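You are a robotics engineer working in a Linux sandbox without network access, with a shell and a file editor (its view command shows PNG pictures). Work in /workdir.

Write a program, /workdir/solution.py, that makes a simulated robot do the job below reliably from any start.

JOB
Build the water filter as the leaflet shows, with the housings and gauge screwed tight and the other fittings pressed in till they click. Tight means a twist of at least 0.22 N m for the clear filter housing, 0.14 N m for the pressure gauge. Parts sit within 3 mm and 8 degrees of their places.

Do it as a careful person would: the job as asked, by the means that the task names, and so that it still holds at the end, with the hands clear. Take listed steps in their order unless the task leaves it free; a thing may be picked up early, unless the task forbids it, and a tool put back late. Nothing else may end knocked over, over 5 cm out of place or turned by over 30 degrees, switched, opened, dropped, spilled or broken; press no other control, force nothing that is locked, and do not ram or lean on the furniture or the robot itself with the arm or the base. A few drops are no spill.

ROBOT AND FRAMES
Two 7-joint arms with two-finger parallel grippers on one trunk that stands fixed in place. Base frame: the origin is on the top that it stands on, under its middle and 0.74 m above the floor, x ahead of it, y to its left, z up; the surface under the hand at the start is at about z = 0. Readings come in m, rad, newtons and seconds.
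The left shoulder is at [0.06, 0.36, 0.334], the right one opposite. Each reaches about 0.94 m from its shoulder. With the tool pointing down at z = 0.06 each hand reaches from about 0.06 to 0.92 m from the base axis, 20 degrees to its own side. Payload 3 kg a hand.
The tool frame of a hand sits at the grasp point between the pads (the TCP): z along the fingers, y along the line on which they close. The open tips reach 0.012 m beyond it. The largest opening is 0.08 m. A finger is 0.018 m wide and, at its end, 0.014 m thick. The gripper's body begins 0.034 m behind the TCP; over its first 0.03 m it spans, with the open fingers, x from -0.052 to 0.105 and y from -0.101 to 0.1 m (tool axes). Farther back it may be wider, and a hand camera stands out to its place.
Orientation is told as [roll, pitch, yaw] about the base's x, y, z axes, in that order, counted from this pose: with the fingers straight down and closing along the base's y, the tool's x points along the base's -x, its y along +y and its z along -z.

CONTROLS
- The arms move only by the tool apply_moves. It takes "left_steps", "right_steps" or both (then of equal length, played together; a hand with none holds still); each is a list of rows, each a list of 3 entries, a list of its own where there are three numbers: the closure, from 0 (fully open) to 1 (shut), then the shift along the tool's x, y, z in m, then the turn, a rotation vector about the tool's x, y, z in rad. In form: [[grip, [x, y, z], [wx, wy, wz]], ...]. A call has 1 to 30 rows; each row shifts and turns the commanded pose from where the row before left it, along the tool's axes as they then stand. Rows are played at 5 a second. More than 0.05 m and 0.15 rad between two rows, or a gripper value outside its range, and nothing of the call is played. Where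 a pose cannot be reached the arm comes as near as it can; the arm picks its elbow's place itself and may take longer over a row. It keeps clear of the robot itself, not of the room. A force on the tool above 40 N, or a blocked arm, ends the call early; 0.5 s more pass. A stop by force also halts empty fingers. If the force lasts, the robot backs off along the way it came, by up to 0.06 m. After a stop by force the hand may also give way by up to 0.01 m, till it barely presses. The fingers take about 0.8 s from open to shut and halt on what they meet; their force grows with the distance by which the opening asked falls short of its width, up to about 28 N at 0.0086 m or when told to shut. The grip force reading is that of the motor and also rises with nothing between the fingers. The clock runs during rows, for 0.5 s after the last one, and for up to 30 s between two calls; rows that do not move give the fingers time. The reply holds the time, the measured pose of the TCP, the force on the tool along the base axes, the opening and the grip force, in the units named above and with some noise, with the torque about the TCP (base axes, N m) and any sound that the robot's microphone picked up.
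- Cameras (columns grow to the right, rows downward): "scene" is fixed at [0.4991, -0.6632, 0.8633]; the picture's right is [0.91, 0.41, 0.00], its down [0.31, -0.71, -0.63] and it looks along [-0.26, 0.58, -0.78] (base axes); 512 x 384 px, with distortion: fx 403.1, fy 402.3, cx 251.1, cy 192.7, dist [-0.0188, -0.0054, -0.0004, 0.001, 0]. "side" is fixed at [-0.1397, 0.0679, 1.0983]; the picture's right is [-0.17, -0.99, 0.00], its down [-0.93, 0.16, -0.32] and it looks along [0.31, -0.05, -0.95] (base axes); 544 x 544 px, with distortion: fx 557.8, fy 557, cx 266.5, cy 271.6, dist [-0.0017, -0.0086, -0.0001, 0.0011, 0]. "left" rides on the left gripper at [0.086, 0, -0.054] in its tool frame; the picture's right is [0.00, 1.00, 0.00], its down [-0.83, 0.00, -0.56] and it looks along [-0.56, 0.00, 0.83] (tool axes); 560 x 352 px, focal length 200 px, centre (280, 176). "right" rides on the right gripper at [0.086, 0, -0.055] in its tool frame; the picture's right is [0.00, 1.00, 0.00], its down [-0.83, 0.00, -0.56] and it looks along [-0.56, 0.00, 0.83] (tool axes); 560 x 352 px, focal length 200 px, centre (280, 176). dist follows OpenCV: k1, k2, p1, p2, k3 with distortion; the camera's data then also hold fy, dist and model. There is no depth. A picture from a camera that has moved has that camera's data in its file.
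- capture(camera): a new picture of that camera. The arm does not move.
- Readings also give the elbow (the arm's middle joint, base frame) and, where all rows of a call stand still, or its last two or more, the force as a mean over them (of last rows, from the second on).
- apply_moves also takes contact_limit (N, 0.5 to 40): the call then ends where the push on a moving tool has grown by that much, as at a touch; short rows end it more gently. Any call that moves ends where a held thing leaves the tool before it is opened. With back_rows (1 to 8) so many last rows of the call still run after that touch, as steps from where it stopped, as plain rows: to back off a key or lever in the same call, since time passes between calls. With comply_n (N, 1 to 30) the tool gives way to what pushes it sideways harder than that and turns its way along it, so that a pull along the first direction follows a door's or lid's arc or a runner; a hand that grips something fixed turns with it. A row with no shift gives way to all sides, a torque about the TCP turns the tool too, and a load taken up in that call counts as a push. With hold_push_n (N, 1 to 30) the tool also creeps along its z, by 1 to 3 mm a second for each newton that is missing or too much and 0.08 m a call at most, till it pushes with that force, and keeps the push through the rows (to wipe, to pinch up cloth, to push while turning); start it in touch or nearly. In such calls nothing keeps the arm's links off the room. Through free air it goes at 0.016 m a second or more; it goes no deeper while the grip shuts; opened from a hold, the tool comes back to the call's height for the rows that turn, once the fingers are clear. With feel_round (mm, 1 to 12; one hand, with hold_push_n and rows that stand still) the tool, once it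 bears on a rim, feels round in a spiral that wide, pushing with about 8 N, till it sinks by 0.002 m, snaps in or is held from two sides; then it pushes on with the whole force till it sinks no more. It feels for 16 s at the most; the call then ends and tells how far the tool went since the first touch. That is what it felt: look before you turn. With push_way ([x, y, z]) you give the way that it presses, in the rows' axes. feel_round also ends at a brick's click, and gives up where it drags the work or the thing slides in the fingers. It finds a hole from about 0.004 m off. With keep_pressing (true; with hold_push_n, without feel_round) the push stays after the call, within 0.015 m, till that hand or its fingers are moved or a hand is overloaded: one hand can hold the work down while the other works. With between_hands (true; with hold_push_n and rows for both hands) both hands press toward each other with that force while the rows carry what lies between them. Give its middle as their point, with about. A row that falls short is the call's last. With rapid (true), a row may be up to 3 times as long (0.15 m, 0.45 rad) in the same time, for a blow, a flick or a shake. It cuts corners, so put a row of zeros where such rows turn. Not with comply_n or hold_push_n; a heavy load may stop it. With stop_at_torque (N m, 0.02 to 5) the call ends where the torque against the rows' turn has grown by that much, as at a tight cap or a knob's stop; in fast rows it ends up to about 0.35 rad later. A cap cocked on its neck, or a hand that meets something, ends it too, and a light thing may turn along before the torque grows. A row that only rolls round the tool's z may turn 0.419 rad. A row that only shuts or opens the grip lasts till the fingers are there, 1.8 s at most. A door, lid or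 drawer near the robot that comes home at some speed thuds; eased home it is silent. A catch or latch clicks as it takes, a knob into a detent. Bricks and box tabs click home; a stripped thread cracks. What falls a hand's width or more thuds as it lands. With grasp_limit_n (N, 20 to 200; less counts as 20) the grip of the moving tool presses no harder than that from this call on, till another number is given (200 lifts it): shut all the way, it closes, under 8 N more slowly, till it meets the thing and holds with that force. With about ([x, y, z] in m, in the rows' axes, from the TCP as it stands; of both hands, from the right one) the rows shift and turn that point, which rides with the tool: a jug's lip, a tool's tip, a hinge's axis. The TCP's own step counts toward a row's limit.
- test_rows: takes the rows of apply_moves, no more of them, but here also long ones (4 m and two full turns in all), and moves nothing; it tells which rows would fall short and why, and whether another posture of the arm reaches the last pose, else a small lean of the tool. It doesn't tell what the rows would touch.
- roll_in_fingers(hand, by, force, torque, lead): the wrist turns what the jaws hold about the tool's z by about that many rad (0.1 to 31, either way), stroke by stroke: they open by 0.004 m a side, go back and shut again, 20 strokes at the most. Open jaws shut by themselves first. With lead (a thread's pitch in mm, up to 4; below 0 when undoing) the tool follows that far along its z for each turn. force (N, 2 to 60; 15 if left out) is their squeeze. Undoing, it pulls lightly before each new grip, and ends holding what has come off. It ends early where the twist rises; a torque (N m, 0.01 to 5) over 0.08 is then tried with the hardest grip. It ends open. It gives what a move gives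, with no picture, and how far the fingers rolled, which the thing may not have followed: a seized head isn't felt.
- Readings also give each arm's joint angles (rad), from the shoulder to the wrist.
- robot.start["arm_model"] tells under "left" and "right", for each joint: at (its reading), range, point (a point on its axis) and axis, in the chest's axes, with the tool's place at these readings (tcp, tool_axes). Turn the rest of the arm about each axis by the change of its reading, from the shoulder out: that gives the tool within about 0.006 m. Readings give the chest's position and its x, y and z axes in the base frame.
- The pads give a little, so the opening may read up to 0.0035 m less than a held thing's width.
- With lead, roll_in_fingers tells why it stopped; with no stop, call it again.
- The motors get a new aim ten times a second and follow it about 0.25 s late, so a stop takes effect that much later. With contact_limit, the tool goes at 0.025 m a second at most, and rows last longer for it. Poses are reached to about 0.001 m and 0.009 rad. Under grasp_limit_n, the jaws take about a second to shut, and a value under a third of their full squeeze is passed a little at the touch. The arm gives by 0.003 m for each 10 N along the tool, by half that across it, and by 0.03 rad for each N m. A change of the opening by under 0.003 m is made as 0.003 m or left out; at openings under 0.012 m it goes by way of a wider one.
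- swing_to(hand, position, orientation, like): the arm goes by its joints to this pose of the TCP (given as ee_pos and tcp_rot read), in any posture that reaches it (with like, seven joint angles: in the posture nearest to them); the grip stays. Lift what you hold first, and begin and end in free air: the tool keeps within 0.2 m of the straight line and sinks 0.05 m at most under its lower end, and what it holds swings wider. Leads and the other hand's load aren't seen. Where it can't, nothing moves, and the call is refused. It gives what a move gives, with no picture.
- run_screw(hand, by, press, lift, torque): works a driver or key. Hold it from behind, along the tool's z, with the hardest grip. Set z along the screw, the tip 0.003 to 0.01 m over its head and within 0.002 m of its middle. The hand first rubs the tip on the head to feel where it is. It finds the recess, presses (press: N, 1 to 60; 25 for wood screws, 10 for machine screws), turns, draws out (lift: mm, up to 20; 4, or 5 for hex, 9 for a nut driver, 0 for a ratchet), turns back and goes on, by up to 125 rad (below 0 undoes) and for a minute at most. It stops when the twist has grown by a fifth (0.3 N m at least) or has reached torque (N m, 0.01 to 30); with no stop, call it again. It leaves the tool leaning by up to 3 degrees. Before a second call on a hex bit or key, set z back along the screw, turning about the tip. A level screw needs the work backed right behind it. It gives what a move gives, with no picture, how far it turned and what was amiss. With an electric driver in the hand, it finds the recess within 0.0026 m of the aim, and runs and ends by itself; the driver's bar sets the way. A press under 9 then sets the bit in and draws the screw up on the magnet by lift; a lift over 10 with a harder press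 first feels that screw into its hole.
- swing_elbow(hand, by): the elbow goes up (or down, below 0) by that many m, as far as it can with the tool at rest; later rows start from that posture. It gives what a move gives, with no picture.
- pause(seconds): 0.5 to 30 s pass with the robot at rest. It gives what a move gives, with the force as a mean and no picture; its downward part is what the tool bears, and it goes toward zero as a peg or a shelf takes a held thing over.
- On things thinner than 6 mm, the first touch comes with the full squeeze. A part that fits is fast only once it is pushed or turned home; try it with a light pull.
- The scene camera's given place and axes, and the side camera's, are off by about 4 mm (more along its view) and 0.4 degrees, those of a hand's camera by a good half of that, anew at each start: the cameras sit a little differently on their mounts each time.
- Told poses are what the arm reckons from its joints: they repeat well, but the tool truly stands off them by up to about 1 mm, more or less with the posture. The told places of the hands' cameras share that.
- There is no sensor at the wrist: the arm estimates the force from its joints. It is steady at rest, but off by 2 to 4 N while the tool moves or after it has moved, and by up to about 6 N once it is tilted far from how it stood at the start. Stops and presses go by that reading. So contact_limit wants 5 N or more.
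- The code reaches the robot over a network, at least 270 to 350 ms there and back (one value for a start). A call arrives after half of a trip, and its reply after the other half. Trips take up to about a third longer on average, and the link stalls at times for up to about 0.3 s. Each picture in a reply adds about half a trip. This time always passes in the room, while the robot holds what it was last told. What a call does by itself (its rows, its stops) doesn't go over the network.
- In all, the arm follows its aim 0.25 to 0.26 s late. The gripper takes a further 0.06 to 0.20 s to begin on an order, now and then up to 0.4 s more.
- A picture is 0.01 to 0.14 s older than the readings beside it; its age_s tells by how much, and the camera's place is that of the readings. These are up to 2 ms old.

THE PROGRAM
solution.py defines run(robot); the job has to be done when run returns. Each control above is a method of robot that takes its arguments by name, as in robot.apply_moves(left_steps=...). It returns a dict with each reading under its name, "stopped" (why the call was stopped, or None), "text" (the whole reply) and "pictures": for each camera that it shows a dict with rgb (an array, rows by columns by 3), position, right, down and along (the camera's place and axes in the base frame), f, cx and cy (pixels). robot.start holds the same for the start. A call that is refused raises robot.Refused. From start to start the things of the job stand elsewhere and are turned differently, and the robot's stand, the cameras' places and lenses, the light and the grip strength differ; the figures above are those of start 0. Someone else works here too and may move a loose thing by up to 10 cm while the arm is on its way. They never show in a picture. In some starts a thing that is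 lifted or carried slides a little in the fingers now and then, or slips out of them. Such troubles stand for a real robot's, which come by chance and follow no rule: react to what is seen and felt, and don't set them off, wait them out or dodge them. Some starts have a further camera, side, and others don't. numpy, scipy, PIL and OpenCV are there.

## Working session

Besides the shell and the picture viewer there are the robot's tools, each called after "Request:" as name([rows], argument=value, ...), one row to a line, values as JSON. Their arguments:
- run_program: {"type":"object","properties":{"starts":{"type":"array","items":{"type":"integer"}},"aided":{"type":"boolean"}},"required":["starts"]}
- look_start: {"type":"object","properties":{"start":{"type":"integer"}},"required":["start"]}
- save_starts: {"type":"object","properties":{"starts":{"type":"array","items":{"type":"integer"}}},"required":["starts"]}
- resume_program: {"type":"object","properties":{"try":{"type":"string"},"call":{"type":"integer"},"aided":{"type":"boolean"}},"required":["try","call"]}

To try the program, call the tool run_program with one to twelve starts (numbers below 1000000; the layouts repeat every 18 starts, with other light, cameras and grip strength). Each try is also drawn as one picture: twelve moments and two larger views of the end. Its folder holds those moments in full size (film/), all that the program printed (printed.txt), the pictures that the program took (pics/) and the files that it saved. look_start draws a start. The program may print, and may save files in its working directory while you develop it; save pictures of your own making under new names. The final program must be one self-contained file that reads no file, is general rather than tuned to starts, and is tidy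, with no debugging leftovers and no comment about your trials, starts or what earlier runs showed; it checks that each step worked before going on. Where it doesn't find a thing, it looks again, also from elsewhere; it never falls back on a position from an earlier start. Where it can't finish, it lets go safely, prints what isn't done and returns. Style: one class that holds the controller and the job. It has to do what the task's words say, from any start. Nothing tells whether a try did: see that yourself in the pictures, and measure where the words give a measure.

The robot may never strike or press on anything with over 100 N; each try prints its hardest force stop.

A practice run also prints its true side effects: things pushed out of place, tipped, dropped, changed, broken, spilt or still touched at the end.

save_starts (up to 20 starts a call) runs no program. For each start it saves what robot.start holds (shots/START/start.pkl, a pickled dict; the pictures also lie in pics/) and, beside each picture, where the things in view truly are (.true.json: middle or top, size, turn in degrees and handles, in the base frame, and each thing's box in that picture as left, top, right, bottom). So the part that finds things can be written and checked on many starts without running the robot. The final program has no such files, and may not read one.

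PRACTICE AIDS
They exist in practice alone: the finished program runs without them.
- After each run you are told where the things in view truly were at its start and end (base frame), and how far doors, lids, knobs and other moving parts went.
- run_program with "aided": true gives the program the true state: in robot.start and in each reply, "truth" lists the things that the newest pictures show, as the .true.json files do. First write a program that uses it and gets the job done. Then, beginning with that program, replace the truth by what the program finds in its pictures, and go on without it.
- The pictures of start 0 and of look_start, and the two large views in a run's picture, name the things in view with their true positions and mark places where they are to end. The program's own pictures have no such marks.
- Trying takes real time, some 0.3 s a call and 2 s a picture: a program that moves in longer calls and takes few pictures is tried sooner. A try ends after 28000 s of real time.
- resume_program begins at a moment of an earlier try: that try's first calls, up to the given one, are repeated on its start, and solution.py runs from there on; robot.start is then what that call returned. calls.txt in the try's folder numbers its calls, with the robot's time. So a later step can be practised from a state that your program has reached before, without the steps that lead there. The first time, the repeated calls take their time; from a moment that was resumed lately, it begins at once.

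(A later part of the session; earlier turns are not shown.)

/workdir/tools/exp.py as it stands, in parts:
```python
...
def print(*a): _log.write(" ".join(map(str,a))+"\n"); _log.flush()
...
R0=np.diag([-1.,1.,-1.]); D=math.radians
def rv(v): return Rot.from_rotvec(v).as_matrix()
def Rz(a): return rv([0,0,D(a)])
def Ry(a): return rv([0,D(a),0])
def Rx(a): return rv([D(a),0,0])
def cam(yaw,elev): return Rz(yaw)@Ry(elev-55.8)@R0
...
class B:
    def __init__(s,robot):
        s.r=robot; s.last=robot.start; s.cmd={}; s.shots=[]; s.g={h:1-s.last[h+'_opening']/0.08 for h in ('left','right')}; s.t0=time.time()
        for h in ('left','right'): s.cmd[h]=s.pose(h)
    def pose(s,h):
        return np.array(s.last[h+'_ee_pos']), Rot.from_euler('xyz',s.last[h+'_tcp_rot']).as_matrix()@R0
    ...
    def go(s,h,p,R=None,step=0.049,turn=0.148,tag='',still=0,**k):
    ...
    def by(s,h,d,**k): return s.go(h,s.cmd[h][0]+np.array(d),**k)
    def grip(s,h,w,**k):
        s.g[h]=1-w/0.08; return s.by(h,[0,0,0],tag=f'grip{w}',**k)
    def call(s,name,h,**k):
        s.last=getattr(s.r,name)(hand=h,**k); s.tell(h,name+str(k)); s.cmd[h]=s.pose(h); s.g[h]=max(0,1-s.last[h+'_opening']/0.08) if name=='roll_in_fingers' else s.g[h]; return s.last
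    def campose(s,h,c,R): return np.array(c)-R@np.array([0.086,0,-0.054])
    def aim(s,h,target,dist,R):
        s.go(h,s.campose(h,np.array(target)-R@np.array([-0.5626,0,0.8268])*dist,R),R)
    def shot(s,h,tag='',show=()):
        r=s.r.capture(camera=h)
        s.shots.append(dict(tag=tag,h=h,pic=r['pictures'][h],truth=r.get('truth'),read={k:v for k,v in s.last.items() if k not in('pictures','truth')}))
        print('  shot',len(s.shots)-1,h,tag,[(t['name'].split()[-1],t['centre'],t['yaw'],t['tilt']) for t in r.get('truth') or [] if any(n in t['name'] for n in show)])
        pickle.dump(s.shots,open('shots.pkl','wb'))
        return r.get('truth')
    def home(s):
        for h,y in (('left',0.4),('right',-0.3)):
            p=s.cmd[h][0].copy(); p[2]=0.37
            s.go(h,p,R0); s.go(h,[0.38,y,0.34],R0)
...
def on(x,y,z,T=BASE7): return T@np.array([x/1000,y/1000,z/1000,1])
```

View /workdir/view/a.png

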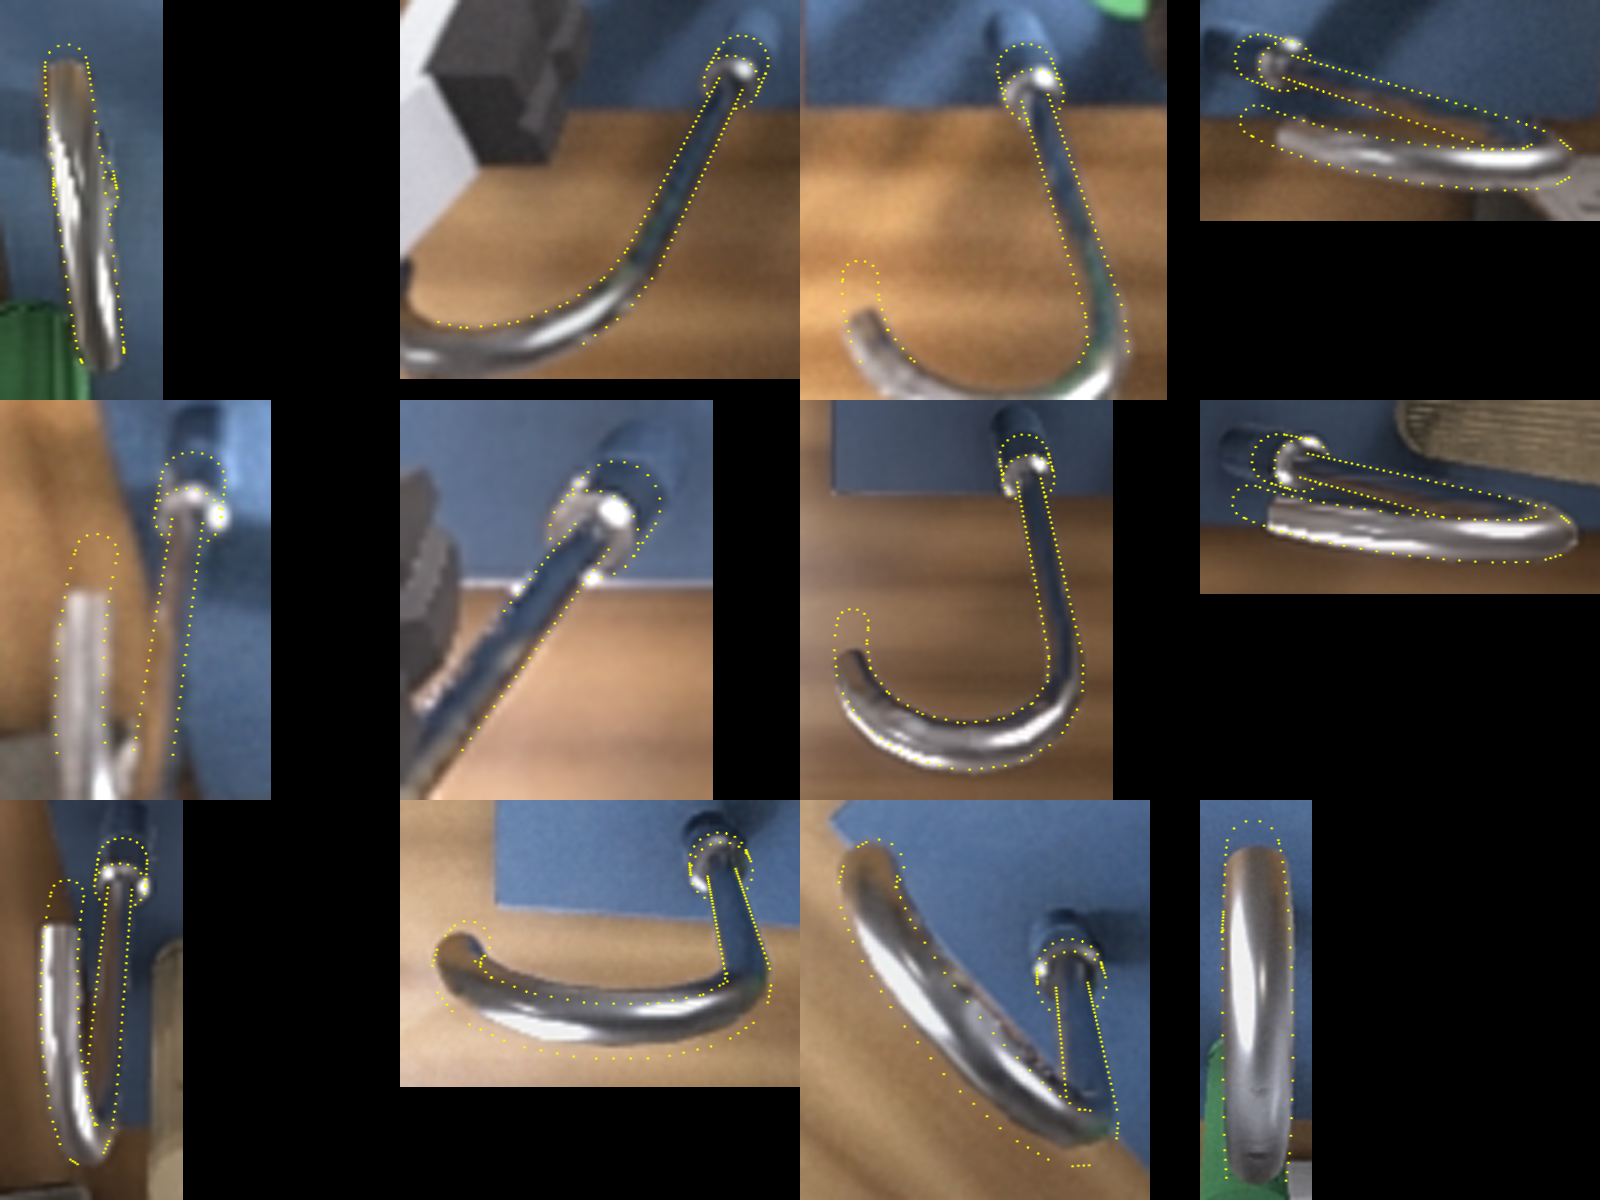

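```bash
cd /workdir && cat > /tmp/e.py <<'E'
BASE1=np.array([[0.99769,0.06795,0,0.32513],[-0.06795,0.99769,0,0.10439],[0,0,1,0]])
L,R='left','right'
def lean(az,t): return Rz(az)@Ry(t)@R0
def park(b,h):
    sg=1 if h==L else -1
    b.go(h,[0.36,sg*0.6,0.45],Rz(sg*40)@R0)
def knob(b):
    park(b,L); b.g[R]=0.35
    b.go(R,[0.278,-0.064,0.25],lean(0,30)); b.go(R,[0.278,-0.064,0.025]); b.shot(R,'before',['knob']); b.grip(R,0); b.by(R,[0,0,0.13]); b.shot(R,'held',['knob'])
    c=on(60,-44,0,BASE1)+[0.0015,0.0015,0]; b.go(R,c+[0,0,0.15],lean(0,30)); b.go(R,c+[0,0,0.072],still=2); b.shot(R,'over',['knob'])
    way=(b.cmd[R][1].T@[0,0,-1]).tolist()
    b.by(R,[0,0,0],still=9,hold_push_n=10,push_way=way,tag='push'); b.shot(R,'pushed',['knob','base'])
    b.by(R,[0,0,0],still=4,hold_push_n=26,push_way=way,feel_round=5,tag='feel'); b.shot(R,'felt',['knob','base'])
    b.by(R,[0,0,0],still=9,hold_push_n=29,push_way=way,tag='push'); b.shot(R,'pushed',['knob','base'])
    b.by(R,[0,0,0.002],still=2,tag='tug'); b.by(R,[0,0,-0.002]); b.grip(R,0.045); b.by(R,[0,0,0.05]); b.shot(R,'done',['knob','base'])
def gauge(b,tilt):
    park(b,R); b.g[L]=0.25
    b.go(L,[0.35,0.0,0.3],lean(-40,0)); Rg=lean(-90,-tilt)
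    b.go(L,[0.263,-0.181,0.2],Rg); b.go(L,[0.263,-0.181,0.035]); b.shot(L,'before',['gauge']); b.grip(L,0); b.by(L,[0,0,0.13]); b.shot(L,'held',['gauge'])
    c=on(-60,-44,0,BASE1); b.go(L,c+[0,0,0.16],lean(-20,-tilt)); b.go(L,c+[0,0,0.076],still=2); b.shot(L,'over',['gauge'])
    way=(b.cmd[L][1].T@[0,0,-1]).tolist()
    b.by(L,[0,0,0],still=9,hold_push_n=7,push_way=way,tag='push'); b.shot(L,'pushed',['gauge','base'])
    if not tilt:
        for k in range(5):
            r=b.call('roll_in_fingers',L,by=6.3,force=25,torque=0.22,lead=1.5); b.shot(L,'rolled',['gauge','base'])
            if 'twist' in r['text']: break
        return
    for k in range(16):
        r=b.go(L,b.cmd[L][0],lean(-110,-tilt),hold_push_n=5,push_way=way,stop_at_torque=0.3,tag='stroke')
        if k%3==0 or r['stopped']: b.shot(L,'turned',['gauge','base'])
        b.grip(L,0.05); b.go(L,[c[0],c[1],b.cmd[L][0][2]],lean(-20,-tilt)); b.grip(L,0)
def spout(b):
    b.g[R]=0.5; yaw=-95.9; Rs=Rz(yaw)@Ry(3.7); foot=np.array([0.4593,-0.2436,0.0111]); g=foot+Rs@[0.002,0,0.131]
    Rg=Rs@Rz(180)@R0
    b.go(R,g+[0,0,0.1],Rg); b.go(R,g); b.shot(R,'before',['spout']); b.grip(R,0); b.shot(R,'grip',['spout']); b.by(R,Rs@[0,0,0.03],step=0.02); b.by(R,[0,0,0.15])
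    b.go(R,[0.36,-0.12,0.33],R0); b.shot(R,'held',['spout'])
    b.aim(L,[0.36,-0.12,0.24],0.16,cam(-90,15)); b.shot(L,'side',['spout'])
    b.go(R,[0.36,-0.12,0.36],Rz(30)@R0); b.shot(L,'side',['spout'])
    b.go(L,[0.42,0.3,0.36],R0); park(b,L)
    c=on(122,-44,0,BASE1); Rp=Rz(176.1)@R0
    b.go(R,c+[-0.05,-0.03,0.3],Rz(100)@R0); b.go(R,c+[-0.05,-0.03,0.3],Rz(140)@R0); b.go(R,c+[0,0,0.3],Rz(140)@R0); b.go(R,c+[0,0,0.188],still=2)
    for k in range(18):
        r=b.by(R,[0,0,-0.002],tag='down')
        if r['stopped'] or r['right_contact_force'][2]>28: break
    b.shot(R,'down',['spout','base'])
    for k in range(3): b.go(R,b.cmd[R][0],Rz(10)@b.cmd[R][1],tag='twist',stop_at_torque=0.4); b.shot(R,'tw',['spout','base'])
    b.go(R,b.pose(R)[0]); b.grip(R,0.03); b.by(R,[0,0,0.06]); b.shot(R,'done',['spout','base'])
def reach(b):
    park(b,R); out=[]; rng=np.random.default_rng(0)
    b.go(L,[0.55,0.36,0.35],R0); print(b.last['left_joint angles']); first=dict(b.last)
    for z in (0.03,0.12,0.25):
      for t in (-25,0,20,40,60):
        for side in (0,30):
          for roll in (0,45,90,-45,-90,-135,-179):
            p0,Ra=b.cmd[L]; Rb=Ry(t)@Rx(side)@Rz(roll)@R0
            rows=[[0,[0,0,0],[0,0,-D(roll)]]]; Ra=Rz(roll)@Ra
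            rows+=[[0,(Ra.T@[0,0,z-0.35]).tolist(),Rot.from_matrix(Ra.T@Rb).as_rotvec().tolist()],[0,(Rb.T@[-0.47,0,0]).tolist(),[0,0,0]]]
            r=b.r.test_rows(left_steps=rows); out.append((z,t,side,roll,r['text']))
            if len(out)<3: print(r)
    print('time',time.time()-b.t0)
    pickle.dump((out,first,b.r.start['arm_model']),open('reach.pkl','wb'))
def wander(b,h):
    park(b,L if h==R else R); sg=1 if h==L else -1; rng=np.random.default_rng(1); out=[dict(b.last)]
    for k in range(30):
        p=np.array([rng.uniform(0.28,0.42),sg*rng.uniform(-0.1,0.3),rng.uniform(0.27,0.35)]); az=rng.uniform(-180,180)
        Rt=Rz(az)@Ry(rng.uniform(0,50))@Rz(-az)@Rz(-sg*rng.uniform(-20,150))@R0
        p0,Ra=b.cmd[h]; w=Rot.from_matrix(Ra.T@Rt).as_rotvec()
        for f in (1/3,2/3,1):
            b.go(h,p0+(p-p0)*f,Ra@rv(w*f)); out.append({k:v for k,v in b.last.items() if k!='truth'})
            if 'out of reach' in b.last['text']: b.cmd[h]=b.pose(h); break
    pickle.dump((out,b.r.start['arm_model']),open('wander.pkl','wb'))
def closeups(b):
    park(b,R)
    for name,c in (('knob',[0.204,-0.182,0.015]),('gauge',[0.214,-0.356,0.022])):
        for yaw,el in ((-90,75),(-150,60),(-170,85)) if name=='knob' else ((-170,80),(-120,90)):
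            Rc=cam(yaw,el); p=b.campose(L,np.array(c)-Rc@np.array([-0.5626,0,0.8268])*0.22,Rc); p[2]=max(p[2],0.13)
            b.go(L,[0.35,-0.05,0.3],Rz(-90)@R0); b.go(L,p+[0,0,0.12],Rc); b.go(L,p); b.shot(L,name,[name]); b.by(L,[0,0,0.12])
    b.go(L,[0.35,-0.05,0.35],Rz(-90)@R0)
    for p,Rc in (([0.33,0,0.3],cam(-175,30)),([0.3,0.2,0.3],cam(-140,20)),([0.33,0,0.5],cam(-175,5)),([0.4,0.2,0.4],cam(-90,30)),([0.45,0.4,0.4],cam(-50,35)),([0.5,0.4,0.4],cam(0,40)),([0.45,0.5,0.4],cam(50,40)),([0.4,0.55,0.4],cam(90,50))):
        b.go(L,p,Rc); b.shot(L,'room')
def run(robot):
    b=B(robot); b.home(); s=int(os.getcwd().split('start')[1])
    {1:knob,19:lambda b:gauge(b,0),37:lambda b:gauge(b,22),55:spout,7:reach,25:lambda b:wander(b,L),43:lambda b:wander(b,R),0:closeups}[s](b)
    print('real',time.time()-b.t0)
E
cat tools/exp.py /tmp/e.py > solution.py
```

```text
(no output)
```

Request:
run_program(starts=[1,19,37,55,7,25,0], aided=true)

```text
start 1: the program ran to its end; ended at 37 s after 25 calls; force stops 0; side effects: none; picture: runs/009_start1/film.png
truly, at the start (base frame, m): filter base middle [0.325, 0.104, 0.029], turned -4.0 degrees; orange sealing ring middle [0.275, 0.515, 0.017], turned -94.0 degrees; cream sediment filter middle [0.483, -0.013, 0.02], turned -11.0 degrees; orange sealing ring middle [0.269, 0.431, 0.017], turned -94.0 degrees; black carbon filter middle [0.396, -0.26, 0.054], turned 72.0 degrees; orange sealing ring middle [0.263, 0.347, 0.017], turned -94.0 degrees; green mineral filter middle [0.253, -0.287, 0.054], turned -46.0 degrees; clear filter housing middle [0.44, 0.505, 0.064], turned -94.0 degrees; clear filter housing middle [0.353, 0.226, 0.039], turned 151.0 degrees; clear filter housing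 middle [0.443, 0.297, 0.064], turned -121.0 degrees; white inlet elbow middle [0.383, 0.534, 0.016], turned 30.0 degrees; pressure gauge middle [0.263, -0.181, 0.025], turned -85.0 degrees; red flush stopper middle [0.367, 0.411, 0.021], turned -142.0 degrees; blue flow knob middle [0.278, -0.064, 0.019], turned 44.0 degrees; steel filter spout middle [0.456, -0.276, 0.089], turned -96.0 degrees; grey parts board middle [0.354, 0.425, 0.011], turned -94.0 degrees
truly, at the end (base frame, m): filter base middle [0.325, 0.104, 0.029], turned -4.0 degrees; orange sealing ring middle [0.275, 0.515, 0.017], turned -94.0 degrees; cream sediment filter middle [0.483, -0.013, 0.02], turned -11.0 degrees; orange sealing ring middle [0.269, 0.431, 0.017], turned -94.0 degrees; black carbon filter middle [0.396, -0.26, 0.054], turned 72.0 degrees; orange sealing ring middle [0.263, 0.347, 0.017], turned -94.0 degrees; green mineral filter middle [0.253, -0.287, 0.054], turned -46.0 degrees; clear filter housing middle [0.44, 0.505, 0.064], turned -94.0 degrees; clear filter housing middle [0.353, 0.226, 0.039], turned 151.0 degrees; clear filter housing middle [0.443, 0.297, 0.064], turned -121.0 degrees; white inlet elbow middle [0.383, 0.534, 0.016], turned 30.0 degrees; pressure gauge middle [0.263, -0.181, 0.025], turned -85.0 degrees; red flush stopper middle [0.367, 0.411, 0.021], turned -142.0 degrees; blue flow knob middle [0.382, 0.056, 0.051], turned 44.0 degrees; steel filter spout middle [0.456, -0.276, 0.089], turned -96.0 degrees; water filter leaflet middle [0.614, 0.182, 0.133], turned -93.0 degrees

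start 19: the program crashed; ended at 0 s after 1 calls; force stops 0; side effects: none; picture: runs/009_start19/film.png
truly, at the start (base frame, m): filter base middle [0.325, 0.104, 0.029], turned -4.0 degrees; orange sealing ring middle [0.275, 0.515, 0.017], turned -94.0 degrees; cream sediment filter middle [0.483, -0.013, 0.02], turned -11.0 degrees; orange sealing ring middle [0.269, 0.431, 0.017], turned -94.0 degrees; black carbon filter middle [0.396, -0.26, 0.054], turned 72.0 degrees; orange sealing ring middle [0.263, 0.347, 0.017], turned -94.0 degrees; green mineral filter middle [0.253, -0.287, 0.054], turned -46.0 degrees; clear filter housing middle [0.44, 0.505, 0.064], turned -94.0 degrees; clear filter housing middle [0.353, 0.226, 0.039], turned 151.0 degrees; clear filter housing middle [0.443, 0.297, 0.064], turned -121.0 degrees; white inlet elbow middle [0.383, 0.534, 0.016], turned 30.0 degrees; pressure gauge middle [0.263, -0.181, 0.025], turned -85.0 degrees; red flush stopper middle [0.367, 0.411, 0.021], turned -142.0 degrees; blue flow knob middle [0.278, -0.064, 0.019], turned 44.0 degrees; steel filter spout middle [0.456, -0.276, 0.089], turned -96.0 degrees; water filter leaflet middle [0.614, 0.182, 0.133], turned -93.0 degrees
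truly, at the end (base frame, m): filter base middle [0.325, 0.104, 0.029], turned -4.0 degrees; orange sealing ring middle [0.275, 0.515, 0.017], turned -94.0 degrees; cream sediment filter middle [0.483, -0.013, 0.02], turned -11.0 degrees; orange sealing ring middle [0.269, 0.431, 0.017], turned -94.0 degrees; black carbon filter middle [0.396, -0.26, 0.054], turned 72.0 degrees; orange sealing ring middle [0.263, 0.347, 0.017], turned -94.0 degrees; green mineral filter middle [0.253, -0.287, 0.054], turned -46.0 degrees; clear filter housing middle [0.44, 0.505, 0.064], turned -94.0 degrees; clear filter housing middle [0.353, 0.226, 0.039], turned 151.0 degrees; clear filter housing middle [0.443, 0.297, 0.064], turned -121.0 degrees; white inlet elbow middle [0.383, 0.534, 0.016], turned 30.0 degrees; pressure gauge middle [0.263, -0.181, 0.025], turned -85.0 degrees; red flush stopper middle [0.367, 0.411, 0.021], turned -142.0 degrees; blue flow knob middle [0.278, -0.064, 0.019], turned 44.0 degrees; steel filter spout middle [0.456, -0.276, 0.089], turned -96.0 degrees; water filter leaflet middle [0.614, 0.182, 0.133], turned -93.0 degrees
Traceback (most recent call last):
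  File "solution.py", line 138, in run
    b=B(robot); b.home(); s=int(os.getcwd().split('start')[1])
                ~~~~~~^^
  File "solution.py", line 54, in home
    s.go(h,p,R0); s.go(h,[0.38,y,0.34],R0)
    ~~~~^^^^^^^^
  File "solution.py", line 32, in go
    s.last=s.r.apply_moves(**{h+'_steps':rows[i:i+30]},**k)
           ~~~~~~~~~~~~~~~^^^^^^^^^^^^^^^^^^^^^^^^^^^^^^^^^
Refused: -0.0012499999999999734 is not a number from 0 to 1

start 37: the program ran to its end; ended at 120 s after 97 calls; force stops 0; side effects: none; picture: runs/009_start37/film.png
truly, at the start (base frame, m): filter base middle [0.325, 0.104, 0.029], turned -4.0 degrees; orange sealing ring middle [0.275, 0.515, 0.017], turned -94.0 degrees; cream sediment filter middle [0.483, -0.013, 0.02], turned -11.0 degrees; orange sealing ring middle [0.269, 0.431, 0.017], turned -94.0 degrees; black carbon filter middle [0.396, -0.26, 0.054], turned 72.0 degrees; orange sealing ring middle [0.263, 0.347, 0.017], turned -94.0 degrees; green mineral filter middle [0.253, -0.287, 0.054], turned -46.0 degrees; clear filter housing middle [0.44, 0.505, 0.064], turned -94.0 degrees; clear filter housing middle [0.353, 0.226, 0.039], turned 151.0 degrees; clear filter housing middle [0.443, 0.297, 0.064], turned -121.0 degrees; white inlet elbow middle [0.383, 0.534, 0.016], turned 30.0 degrees; pressure gauge middle [0.263, -0.181, 0.025], turned -85.0 degrees; red flush stopper middle [0.367, 0.411, 0.021], turned -142.0 degrees; blue flow knob middle [0.278, -0.064, 0.019], turned 44.0 degrees; steel filter spout middle [0.456, -0.276, 0.089], turned -96.0 degrees; water filter leaflet middle [0.614, 0.182, 0.133], turned -93.0 degrees
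truly, at the end (base frame, m): filter base middle [0.325, 0.104, 0.029], turned -4.0 degrees; orange sealing ring middle [0.275, 0.515, 0.017], turned -94.0 degrees; cream sediment filter middle [0.483, -0.013, 0.02], turned -11.0 degrees; orange sealing ring middle [0.269, 0.431, 0.017], turned -94.0 degrees; black carbon filter middle [0.396, -0.26, 0.054], turned 72.0 degrees; orange sealing ring middle [0.263, 0.347, 0.017], turned -94.0 degrees; green mineral filter middle [0.253, -0.287, 0.054], turned -46.0 degrees; clear filter housing middle [0.44, 0.505, 0.064], turned -94.0 degrees; clear filter housing middle [0.353, 0.226, 0.039], turned 151.0 degrees; clear filter housing middle [0.443, 0.297, 0.064], turned -121.0 degrees; white inlet elbow middle [0.383, 0.534, 0.016], turned 30.0 degrees; pressure gauge middle [0.263, 0.065, 0.057], turned -15.0 degrees; red flush stopper middle [0.367, 0.411, 0.021], turned -142.0 degrees; blue flow knob middle [0.278, -0.064, 0.019], turned 44.0 degrees; steel filter spout middle [0.456, -0.276, 0.089], turned -96.0 degrees; blue parts board middle [0.373, -0.19, 0.015], turned -96.0 degrees

start 55: the program crashed; ended at 0 s after 1 calls; force stops 0; side effects: none; picture: runs/009_start55/film.png
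truly, at the start (base frame, m): filter base middle [0.325, 0.104, 0.029], turned -4.0 degrees; orange sealing ring middle [0.275, 0.515, 0.017], turned -94.0 degrees; cream sediment filter middle [0.483, -0.013, 0.02], turned -11.0 degrees; orange sealing ring middle [0.269, 0.431, 0.017], turned -94.0 degrees; black carbon filter middle [0.396, -0.26, 0.054], turned 72.0 degrees; orange sealing ring middle [0.263, 0.347, 0.017], turned -94.0 degrees; green mineral filter middle [0.253, -0.287, 0.054], turned -46.0 degrees; clear filter housing middle [0.44, 0.505, 0.064], turned -94.0 degrees; clear filter housing middle [0.353, 0.225, 0.039], turned 151.0 degrees; clear filter housing middle [0.443, 0.297, 0.064], turned -121.0 degrees; white inlet elbow middle [0.383, 0.533, 0.016], turned 30.0 degrees; pressure gauge middle [0.263, -0.181, 0.025], turned -85.0 degrees; red flush stopper middle [0.367, 0.411, 0.021], turned -142.0 degrees; blue flow knob middle [0.278, -0.064, 0.019], turned 44.0 degrees; steel filter spout middle [0.456, -0.276, 0.089], turned -96.0 degrees; water filter leaflet middle [0.614, 0.182, 0.133], turned -93.0 degrees
truly, at the end (base frame, m): filter base middle [0.325, 0.104, 0.029], turned -4.0 degrees; orange sealing ring middle [0.275, 0.515, 0.017], turned -94.0 degrees; cream sediment filter middle [0.483, -0.013, 0.02], turned -11.0 degrees; orange sealing ring middle [0.269, 0.431, 0.017], turned -94.0 degrees; black carbon filter middle [0.396, -0.26, 0.054], turned 72.0 degrees; orange sealing ring middle [0.263, 0.347, 0.017], turned -94.0 degrees; green mineral filter middle [0.253, -0.287, 0.054], turned -46.0 degrees; clear filter housing middle [0.44, 0.505, 0.064], turned -94.0 degrees; clear filter housing middle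 [0.353, 0.225, 0.039], turned 151.0 degrees; clear filter housing middle [0.443, 0.297, 0.064], turned -121.0 degrees; white inlet elbow middle [0.383, 0.533, 0.016], turned 30.0 degrees; pressure gauge middle [0.263, -0.181, 0.025], turned -85.0 degrees; red flush stopper middle [0.367, 0.411, 0.021], turned -142.0 degrees; blue flow knob middle [0.278, -0.064, 0.019], turned 44.0 degrees; steel filter spout middle [0.456, -0.276, 0.089], turned -96.0 degrees; water filter leaflet middle [0.614, 0.182, 0.133], turned -93.0 degrees
Traceback (most recent call last):
  File "solution.py", line 138, in run
    b=B(robot); b.home(); s=int(os.getcwd().split('start')[1])
                ~~~~~~^^
  File "solution.py", line 54, in home
    s.go(h,p,R0); s.go(h,[0.38,y,0.34],R0)
    ~~~~^^^^^^^^
  File "solution.py", line 32, in go
    s.last=s.r.apply_moves(**{h+'_steps':rows[i:i+30]},**k)
           ~~~~~~~~~~~~~~~^^^^^^^^^^^^^^^^^^^^^^^^^^^^^^^^^
Refused: -0.0012499999999999734 is not a number from 0 to 1

start 7: the program ran to its end; ended at 90 s after 216 calls; force stops 0; side effects: none; picture: runs/009_start7/film.png
truly, at the start (base frame, m): filter base middle [0.361, -0.082, 0.029], turned -91.0 degrees; orange sealing ring middle [0.265, 0.31, 0.017], turned -91.0 degrees; cream sediment filter middle [0.295, -0.476, 0.054], turned -127.0 degrees; orange sealing ring middle [0.264, 0.226, 0.017], turned -91.0 degrees; black carbon filter middle [0.344, -0.406, 0.054], turned -179.0 degrees; orange sealing ring middle [0.263, 0.142, 0.017], turned -91.0 degrees; green mineral filter middle [0.431, -0.34, 0.054], turned -3.0 degrees; clear filter housing middle [0.43, 0.309, 0.064], turned -91.0 degrees; clear filter housing middle [0.452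, 0.208, 0.064], turned 147.0 degrees; clear filter housing middle [0.359, 0.339, 0.064], turned 2.0 degrees; white inlet elbow middle [0.357, 0.122, 0.016], turned -6.0 degrees; pressure gauge middle [0.252, -0.392, 0.027], turned -94.0 degrees; red flush stopper middle [0.355, 0.155, 0.021], turned 177.0 degrees; blue flow knob middle [0.258, -0.314, 0.019], turned -94.0 degrees; steel filter spout middle [0.418, -0.48, 0.089], turned -94.0 degrees; water filter leaflet middle [0.624, -0.073, 0.133], turned -89.0 degrees
truly, at the end (base frame, m): filter base middle [0.361, -0.082, 0.029], turned -91.0 degrees; orange sealing ring middle [0.265, 0.31, 0.017], turned -91.0 degrees; cream sediment filter middle [0.295, -0.476, 0.054], turned -127.0 degrees; orange sealing ring middle [0.264, 0.226, 0.017], turned -91.0 degrees; black carbon filter middle [0.344, -0.406, 0.054], turned -179.0 degrees; orange sealing ring middle [0.263, 0.142, 0.017], turned -91.0 degrees; green mineral filter middle [0.431, -0.34, 0.054], turned -3.0 degrees; clear filter housing middle [0.43, 0.309, 0.064], turned -91.0 degrees; clear filter housing middle [0.452, 0.208, 0.064], turned 147.0 degrees; clear filter housing middle [0.359, 0.339, 0.064], turned 2.0 degrees; white inlet elbow middle [0.357, 0.122, 0.016], turned -6.0 degrees; pressure gauge middle [0.252, -0.392, 0.027], turned -94.0 degrees; red flush stopper middle [0.355, 0.155, 0.021], turned 177.0 degrees; blue flow knob middle [0.258, -0.314, 0.019], turned -94.0 degrees; steel filter spout middle [0.418, -0.48, 0.089], turned -94.0 degrees; grey parts board middle [0.349, 0.224, 0.011], turned -91.0 degrees

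start 25: the program ran to its end; ended at 144 s after 95 calls; force stops 0; side effects: none; picture: runs/009_start25/film.png
truly, at the start (base frame, m): filter base middle [0.361, -0.082, 0.029], turned -91.0 degrees; orange sealing ring middle [0.265, 0.31, 0.017], turned -91.0 degrees; cream sediment filter middle [0.295, -0.476, 0.054], turned -127.0 degrees; orange sealing ring middle [0.264, 0.226, 0.017], turned -91.0 degrees; black carbon filter middle [0.344, -0.406, 0.054], turned -179.0 degrees; orange sealing ring middle [0.263, 0.142, 0.017], turned -91.0 degrees; green mineral filter middle [0.431, -0.34, 0.054], turned -3.0 degrees; clear filter housing middle [0.43, 0.309, 0.064], turned -91.0 degrees; clear filter housing middle [0.452, 0.208, 0.064], turned 147.0 degrees; clear filter housing middle [0.359, 0.339, 0.064], turned 2.0 degrees; white inlet elbow middle [0.357, 0.122, 0.016], turned -6.0 degrees; pressure gauge middle [0.252, -0.392, 0.027], turned -94.0 degrees; red flush stopper middle [0.355, 0.155, 0.021], turned 177.0 degrees; blue flow knob middle [0.258, -0.314, 0.019], turned -94.0 degrees; steel filter spout middle [0.418, -0.48, 0.089], turned -94.0 degrees; water filter leaflet middle [0.624, -0.073, 0.133], turned -89.0 degrees
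truly, at the end (base frame, m): filter base middle [0.361, -0.082, 0.029], turned -91.0 degrees; orange sealing ring middle [0.265, 0.31, 0.017], turned -91.0 degrees; cream sediment filter middle [0.295, -0.476, 0.054], turned -127.0 degrees; orange sealing ring middle [0.264, 0.226, 0.017], turned -91.0 degrees; black carbon filter middle [0.344, -0.406, 0.054], turned -179.0 degrees; orange sealing ring middle [0.263, 0.142, 0.017], turned -91.0 degrees; green mineral filter middle [0.431, -0.34, 0.054], turned -3.0 degrees; clear filter housing middle [0.43, 0.309, 0.064], turned -91.0 degrees; clear filter housing middle [0.452, 0.208, 0.064], turned 147.0 degrees; clear filter housing middle [0.359, 0.339, 0.064], turned 2.0 degrees; pressure gauge middle [0.252, -0.392, 0.027], turned -94.0 degrees; blue flow knob middle [0.258, -0.314, 0.019], turned -94.0 degrees; steel filter spout middle [0.418, -0.48, 0.089], turned -94.0 degrees; grey parts board middle [0.349, 0.224, 0.011], turned -91.0 degrees; water filter leaflet middle [0.624, -0.073, 0.133], turned -89.0 degrees

start 0: the program ran to its end; ended at 78 s after 47 calls; force stops 0; side effects: none; picture: runs/009_start0/film.png
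truly, at the start (base frame, m): filter base middle [0.212, -0.034, 0.029], turned -5.0 degrees; orange sealing ring middle [0.178, 0.362, 0.017], turned -87.0 degrees; cream sediment filter middle [0.305, -0.43, 0.054], turned 100.0 degrees; orange sealing ring middle [0.182, 0.278, 0.017], turned -87.0 degrees; black carbon filter middle [0.386, -0.33, 0.054], turned -176.0 degrees; orange sealing ring middle [0.187, 0.194, 0.017], turned -87.0 degrees; green mineral filter middle [0.257, -0.269, 0.054], turned 101.0 degrees; clear filter housing middle [0.342, 0.373, 0.064], turned -87.0 degrees; clear filter housing middle [0.347, 0.288, 0.064], turned -87.0 degrees; clear filter housing middle [0.322, 0.189, 0.064], turned -165.0 degrees; white inlet elbow middle [0.284, 0.368, 0.016], turned 63.0 degrees; pressure gauge middle [0.214, -0.356, 0.022], turned -127.0 degrees; red flush stopper middle [0.233, 0.298, 0.021], turned 48.0 degrees; blue flow knob middle [0.204, -0.182, 0.015], turned 157.0 degrees; steel filter spout middle [0.368, -0.409, 0.089], turned -90.0 degrees; water filter leaflet middle [0.522, -0.062, 0.133], turned -90.0 degrees
truly, at the end (base frame, m): filter base middle [0.212, -0.034, 0.029], turned -5.0 degrees; orange sealing ring middle [0.178, 0.362, 0.017], turned -87.0 degrees; cream sediment filter middle [0.305, -0.43, 0.054], turned 100.0 degrees; orange sealing ring middle [0.182, 0.278, 0.017], turned -87.0 degrees; black carbon filter middle [0.386, -0.33, 0.054], turned -176.0 degrees; orange sealing ring middle [0.187, 0.194, 0.017], turned -87.0 degrees; green mineral filter middle [0.257, -0.269, 0.054], turned 101.0 degrees; clear filter housing middle [0.342, 0.373, 0.064], turned -87.0 degrees; clear filter housing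 middle [0.347, 0.288, 0.064], turned -87.0 degrees; clear filter housing middle [0.322, 0.189, 0.064], turned -165.0 degrees; white inlet elbow middle [0.284, 0.368, 0.016], turned 63.0 degrees; pressure gauge middle [0.214, -0.356, 0.022], turned -127.0 degrees; red flush stopper middle [0.233, 0.298, 0.021], turned 48.0 degrees; blue flow knob middle [0.204, -0.182, 0.015], turned 157.0 degrees; steel filter spout middle [0.368, -0.409, 0.089], turned -90.0 degrees
```

```bash
cd /workdir; grep real runs/009*/log.txt; for s in 1 19; do echo == $s; sed 's/ err \[[^]]*\] \[[^]]*\]//' runs/009_start$s/log.txt | tail -n +7| cut -c1-420; done
```

```text
runs/009_start0/log.txt:real 75.97802639007568
runs/009_start1/log.txt:real 55.56012749671936
runs/009_start25/log.txt:real 128.02954149246216
runs/009_start37/log.txt:real 125.00671291351318
runs/009_start7/log.txt:real 262.70154428482056
== 1
  12.3 r  pos [277.7 -64.6  24.7] F [0.8, 1.4, -0.6] M [-0.17, 0.06, 0.08] op 0.052 0.1
  shot 0 right before [('knob', [0.278, -0.064, 0.019], 44.0, 0)]
  14.7 r grip0 pos [277.7 -64.6  24.8] F [-0.1, 1.7, -0.2] M [-0.17, -0.03, 0.09] op 0.0292 29.7
  16.1 r  pos [277.9 -65.  154.6] F [-0.5, 0.3, -1.5] M [-0.01, -0.03, -0.02] op 0.0292 29.8
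  shot 1 right held [('knob', [0.278, -0.065, 0.149], 44.0, 0)]
  18.2 r  pos [383.3  57.6 149.6] F [2.0, 1.5, -0.1] M [-0.06, 0.08, 0.1] op 0.0292 30.3
  19.9 r  pos [383.4  57.3  72.7] F [0.9, 1.4, -0.2] M [-0.2, 0.03, 0.05] op 0.0292 30.3
  shot 2 right over [('knob', [0.384, 0.057, 0.066], 44.0, 0)]
  23.2 r push pos [383.4  57.2  69.5] F [-1.3, -3.3, 11.0] M [-0.18, 0.27, 0.07] op 0.0292 30.0
  shot 3 right pushed [('base', [0.325, 0.104, 0.029], -4.0, 0), ('knob', [0.384, 0.057, 0.063], 44.0, 0)]
  27.4 r feel pos [382.   56.5  56.6] F [0.6, 0.7, -0.7] M [0.0, 0.16, 0.19] op 0.0292 29.8 the right tool went since the first touch: [-0.0014, -0.0009, -0.0129] heard: snap stopped in row 5 (right hand): it sank and bears again, or is held from two sides; the commanded pose is now the measured one
  shot 4 right felt [('base', [0.326, 0.104, 0.029], -4.0, 0), ('knob', [0.382, 0.057, 0.051], 44.0, 0)]
  30.6 r push pos [382.2  56.5  56.2] F [-8.4, -7.4, 29.0] M [-0.21, 0.23, 0.21] op 0.0292 29.8
  shot 5 right pushed [('base', [0.326, 0.104, 0.029], -4.0, 0), ('knob', [0.382, 0.057, 0.051], 44.0, 0)]
  32.5 r tug pos [382.3  56.5  56.1] F [-6.0, -5.4, 21.6] M [-0.17, 0.19, 0.2] op 0.0292 30.3
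  33.6 r  pos [382.3  56.5  56.1] F [-8.4, -7.3, 27.7] M [-0.2, 0.2, 0.18] op 0.0292 30.1
  35.2 r grip0.045 pos [382.2  56.3  56.1] F [1.1, 1.8, -2.3] M [-0.09, 0.17, 0.19] op 0.0452 0.1
  36.4 r  pos [381.7  56.   95.6] F [1.1, 1.4, -2.6] M [-0.03, 0.22, 0.06] op 0.0452 0.1
  shot 6 right done [('base', [0.325, 0.104, 0.029], -4.0, 0), ('knob', [0.382, 0.056, 0.051], 44.0, 0)]
real 55.56012749671936
== 19
```

```bash
cd /workdir && sed -i "s|s.g={h:1-s.last\[h+'_opening'\]/0.08|s.g={h:max(0,1-s.last[h+'_opening']/0.08)|" tools/exp.py; grep -E "shot|stroke|push" runs/009_start37/log.txt | sed 's/ err \[[^]]*\]//' | cut -c1-330; tail -5 runs/009_start37/log.txt | cut -c1-200; sed -n 7,9p runs/009_start7/log.txt | cut -c1-900
```

```text
  shot 0 left before [('gauge', [0.263, -0.181, 0.025], -85.0, 0)]
  shot 1 left held [('gauge', [0.262, -0.181, 0.155], -85.0, 0)]
  shot 2 left over [('gauge', [0.263, 0.064, 0.145], -15.0, 0)]
  28.1 l push pos [262.4  64.4 132.2] [-0.002  0.001 -0.001] F [0.2, 0.0, -0.4] M [0.12, -0.13, 0.19] op 0.0391 28.1 stops so far: 1
  shot 3 left pushed [('base', [0.325, 0.104, 0.029], -4.0, 0), ('gauge', [0.263, 0.064, 0.122], -15.0, 0)]
  29.8 l stroke pos [262.8  64.5 132.2] [ 0.002 -0.001  1.549] F [0.8, 0.6, -0.8] M [-0.09, -0.18, 0.18] op 0.0391 27.9 stops so far: 2 stopped in row 1 (left hand): the arm was blocked (arm near the robot's body); the commanded pose is now the measured one
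  shot 4 left turned [('base', [0.325, 0.104, 0.029], -4.0, 0), ('gauge', [0.263, 0.064, 0.122], -16.0, 0)]
  35.3 l stroke pos [262.3  64.6 132.4] [ 0.005 -0.     1.553] F [0.2, -0.3, 0.4] M [0.08, -0.12, -0.09] op 0.0 21.2 stops so far: 3 stopped in row 1 (left hand): the arm was blocked (arm near the robot's body); the commanded pose is now the measured one
  shot 5 left turned [('base', [0.325, 0.104, 0.029], -4.0, 0), ('gauge', [0.263, 0.065, 0.057], -15.0, 0)]
  41.0 l stroke pos [262.1  64.9 132.2] [ 0.005 -0.     1.551] F [-0.3, -0.1, 0.6] M [0.08, -0.08, -0.04] op 0.0 19.8 stops so far: 4 stopped in row 1 (left hand): the arm was blocked (arm near the robot's body); the commanded pose is now the measured one
  shot 6 left turned [('base', [0.325, 0.104, 0.029], -4.0, 0), ('gauge', [0.263, 0.065, 0.057], -15.0, 0)]
  46.7 l stroke pos [262.1  64.6 132.2] [ 0.003 -0.001  1.556] F [-0.5, -0.2, 0.5] M [0.04, -0.06, -0.04] op 0.0 22.2 stops so far: 5 stopped in row 1 (left hand): the arm was blocked (arm near the robot's body); the commanded pose is now the measured one
  shot 7 left turned [('base', [0.325, 0.104, 0.029], -4.0, 0), ('gauge', [0.263, 0.065, 0.057], -15.0, 0)]
  52.2 l stroke pos [261.9  64.4 132. ] [ 0.003 -0.001  1.558] F [0.2, -1.3, 0.2] M [0.27, -0.33, -0.04] op 0.0 20.9 stops so far: 6 stopped in row 1 (left hand): the arm was blocked (arm near the robot's body); the commanded pose is now the measured one
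  shot 8 left turned [('base', [0.325, 0.104, 0.029], -4.0, 0), ('gauge', [0.263, 0.065, 0.057], -15.0, 0)]
  57.9 l stroke pos [261.8  64.  131.8] [ 0.003 -0.002  1.561] F [0.1, -1.5, 0.3] M [0.19, -0.06, -0.14] op 0.0 21.9 stops so far: 7 stopped in row 1 (left hand): the arm was blocked (arm near the robot's body); the commanded pose is now the measured one
  shot 9 left turned [('base', [0.325, 0.104, 0.029], -4.0, 0), ('gauge', [0.263, 0.065, 0.057], -15.0, 0)]
  63.8 l stroke pos [262.7  64.2 131.8] [ 0.004 -0.003  1.558] F [0.8, -1.7, -0.5] M [0.14, -0.17, 0.08] op 0.0 21.3 stops so far: 8 stopped in row 1 (left hand): the arm was blocked (arm near the robot's body); the commanded pose is now the measured one
  shot 10 left turned [('base', [0.325, 0.104, 0.029], -4.0, 0), ('gauge', [0.263, 0.065, 0.057], -15.0, 0)]
  69.3 l stroke pos [262.7  64.2 131.7] [ 0.003 -0.002  1.556] F [0.7, -1.9, 0.2] M [0.36, -0.13, -0.08] op 0.0 21.8 stops so far: 9 stopped in row 1 (left hand): the arm was blocked (arm near the robot's body); the commanded pose is now the measured one
  shot 11 left turned [('base', [0.325, 0.104, 0.029], -4.0, 0), ('gauge', [0.263, 0.065, 0.057], -15.0, 0)]
  74.9 l stroke pos [262.7  64.2 131.5] [ 0.004 -0.003  1.57 ] F [0.0, -2.1, 0.3] M [0.32, -0.18, 0.06] op 0.0 20.6 stops so far: 10 stopped in row 1 (left hand): the arm was blocked (arm near the robot's body); the commanded pose is now the measured one
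  shot 12 left turned [('base', [0.325, 0.104, 0.029], -4.0, 0), ('gauge', [0.263, 0.065, 0.057], -15.0, 0)]
  80.6 l stroke pos [262.6  64.2 131.4] [ 0.004 -0.003  1.57 ] F [0.3, -2.1, 0.1] M [0.31, -0.17, 0.06] op 0.0 21.5 stops so far: 11 stopped in row 1 (left hand): the arm was blocked (arm near the robot's body); the commanded pose is now the measured one
  shot 13 left turned [('base', [0.325, 0.104, 0.029], -4.0, 0), ('gauge', [0.263, 0.065, 0.057], -15.0, 0)]
  86.4 l stroke pos [262.8  64.  131.1] [ 0.004 -0.003  1.57 ] F [0.4, -2.0, -0.2] M [0.25, -0.16, 0.12] op 0.0 21.6 stops so far: 12 stopped in row 1 (left hand): the arm was blocked (arm near the robot's body); the commanded pose is now the measured one
  shot 14 left turned [('base', [0.325, 0.104, 0.029], -4.0, 0), ('gauge', [0.263, 0.065, 0.057], -15.0, 0)]
  92.0 l stroke pos [262.4  65.2 130.7] [-0.001  0.002  1.57 ] F [-0.2, -1.1, -0.5] M [0.25, -0.34, 0.0] op 0.0 21.8 stops so far: 13 stopped in row 1 (left hand): the arm was blocked (arm near the robot's body); the commanded pose is now the measured one
  shot 15 left turned [('base', [0.325, 0.104, 0.029], -4.0, 0), ('gauge', [0.263, 0.065, 0.057], -15.0, 0)]
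  97.8 l stroke pos [262.4  64.2 130.4] [-0.001  0.002  1.568] F [-0.6, -1.2, -0.8] M [0.07, -0.04, -0.01] op 0.0 19.7 stops so far: 14 stopped in row 1 (left hand): the arm was blocked (arm near the robot's body); the commanded pose is now the measured one
  shot 16 left turned [('base', [0.325, 0.104, 0.029], -4.0, 0), ('gauge', [0.263, 0.065, 0.057], -15.0, 0)]
 103.1 l stroke pos [262.4  64.3 130.2] [-0.    -0.     1.569] F [-0.6, -1.0, -0.9] M [0.05, -0.06, -0.01] op 0.0 20.4 stops so far: 15 stopped in row 1 (left hand): the arm was blocked (arm near the robot's body); the commanded pose is now the measured one
  shot 17 left turned [('base', [0.325, 0.104, 0.029], -4.0, 0), ('gauge', [0.263, 0.065, 0.057], -15.0, 0)]
 108.8 l stroke pos [262.3  64.2 130.1] [-0.    -0.     1.557] F [-0.6, -1.0, -0.7] M [0.23, -0.1, 0.04] op 0.0 21.6 stops so far: 16 stopped in row 1 (left hand): the arm was blocked (arm near the robot's body); the commanded pose is now the measured one
  shot 18 left turned [('base', [0.325, 0.104, 0.029], -4.0, 0), ('gauge', [0.263, 0.065, 0.057], -15.0, 0)]
 114.4 l stroke pos [262.5  64.2 130.1] [-0.    -0.     1.573] F [-0.7, -1.5, -1.0] M [0.17, -0.14, 0.16] op 0.0 21.7 stops so far: 17 stopped in row 1 (left hand): the arm was blocked (arm near the robot's body); the commanded pose is now the measured one
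  shot 19 left turned [('base', [0.325, 0.104, 0.029], -4.0, 0), ('gauge', [0.263, 0.065, 0.057], -15.0, 0)]
  shot 19 left turned [('base', [0.325, 0.104, 0.029], -4.0, 0), ('gauge', [0.263, 0.065, 0.057], -15.0, 0)]
 116.6 l grip0.05 pos [262.5  64.2 130. ] err [ 0.   0.  -0.1] [0. 0. 0.] F [-0.6, -1.4, -0.8] M [0.17, -0.11, 0.15] op 0.0499 0.0 stops so far: 17
 117.6 l  pos [262.5  64.2 130. ] err [ 0.2 -0.4 -0.1] [-0.    -0.     0.002] F [-0.6, -1.3, -0.8] M [0.15, -0.11, 0.16] op 0.0499 0.0 stops so far: 17
 119.5 l grip0 pos [262.5  64.3 129.9] err [ 0.2 -0.3 -0.2] [-0.    -0.     0.002] F [-0.5, -1.3, -0.9] M [0.16, -0.11, 0.14] op 0.0 21.1 stops so far: 17
real 125.00671291351318
[-0.023, -0.188, 0.021, 2.234, 0.003, 1.096, -0.003]
{'stopped': None, 'text': "left hand would fall short: row 3 (row 3: the arm would meet the robot's body; short by 0.223 m and 0.0 rad; no clear posture reaches the last pose from here)", 'left hand would fall short': "row 3 (row 3: the arm would meet the robot's body; short by 0.223 m and 0.0 rad; no clear posture reaches the last pose from here)", 'truth': [{'name': 'filter base', 'centre': [0.361, -0.082, 0.029], 'size': [0.29, 0.14, 0.058], 'yaw': -91.0, 'tilt': 0, 'foot_top_z': [0.0, 0.058]}, {'name': 'orange sealing ring', 'centre': [0.265, 0.31, 0.017], 'size': [0.056, 0.056, 0.004], 'yaw': -91.0, 'tilt': 0, 'foot_top_z': [0.015, 0.019]}, {'name': 'cream sediment filter', 'centre': [0.295, -0.476, 0.054], 'size': [0.04, 0.04, 0.092], 'yaw': -127.0, 'tilt': 0, 'foot_top_z': [0.008, 0.1]}, {'name': 'orange sealing ring', 'centre': [0.264, 0.226, 0.017], 'size': [0.056, 0.056, 0.004]
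{'stopped': None, 'text': "left hand would fall short: row 3 (row 3: the arm would meet the robot's body; short by 0.223 m and 0.0 rad; no clear posture reaches the last pose from here)", 'left hand would fall short': "row 3 (row 3: the arm would meet the robot's body; short by 0.223 m and 0.0 rad; no clear posture reaches the last pose from here)", 'truth': [{'name': 'filter base', 'centre': [0.361, -0.082, 0.029], 'size': [0.29, 0.14, 0.058], 'yaw': -91.0, 'tilt': 0, 'foot_top_z': [0.0, 0.058]}, {'name': 'orange sealing ring', 'centre': [0.265, 0.31, 0.017], 'size': [0.056, 0.056, 0.004], 'yaw': -91.0, 'tilt': 0, 'foot_top_z': [0.015, 0.019]}, {'name': 'cream sediment filter', 'centre': [0.295, -0.476, 0.054], 'size': [0.04, 0.04, 0.092], 'yaw': -127.0, 'tilt': 0, 'foot_top_z': [0.008, 0.1]}, {'name': 'orange sealing ring', 'centre': [0.264, 0.226, 0.017], 'size': [0.056, 0.056, 0.004]
```

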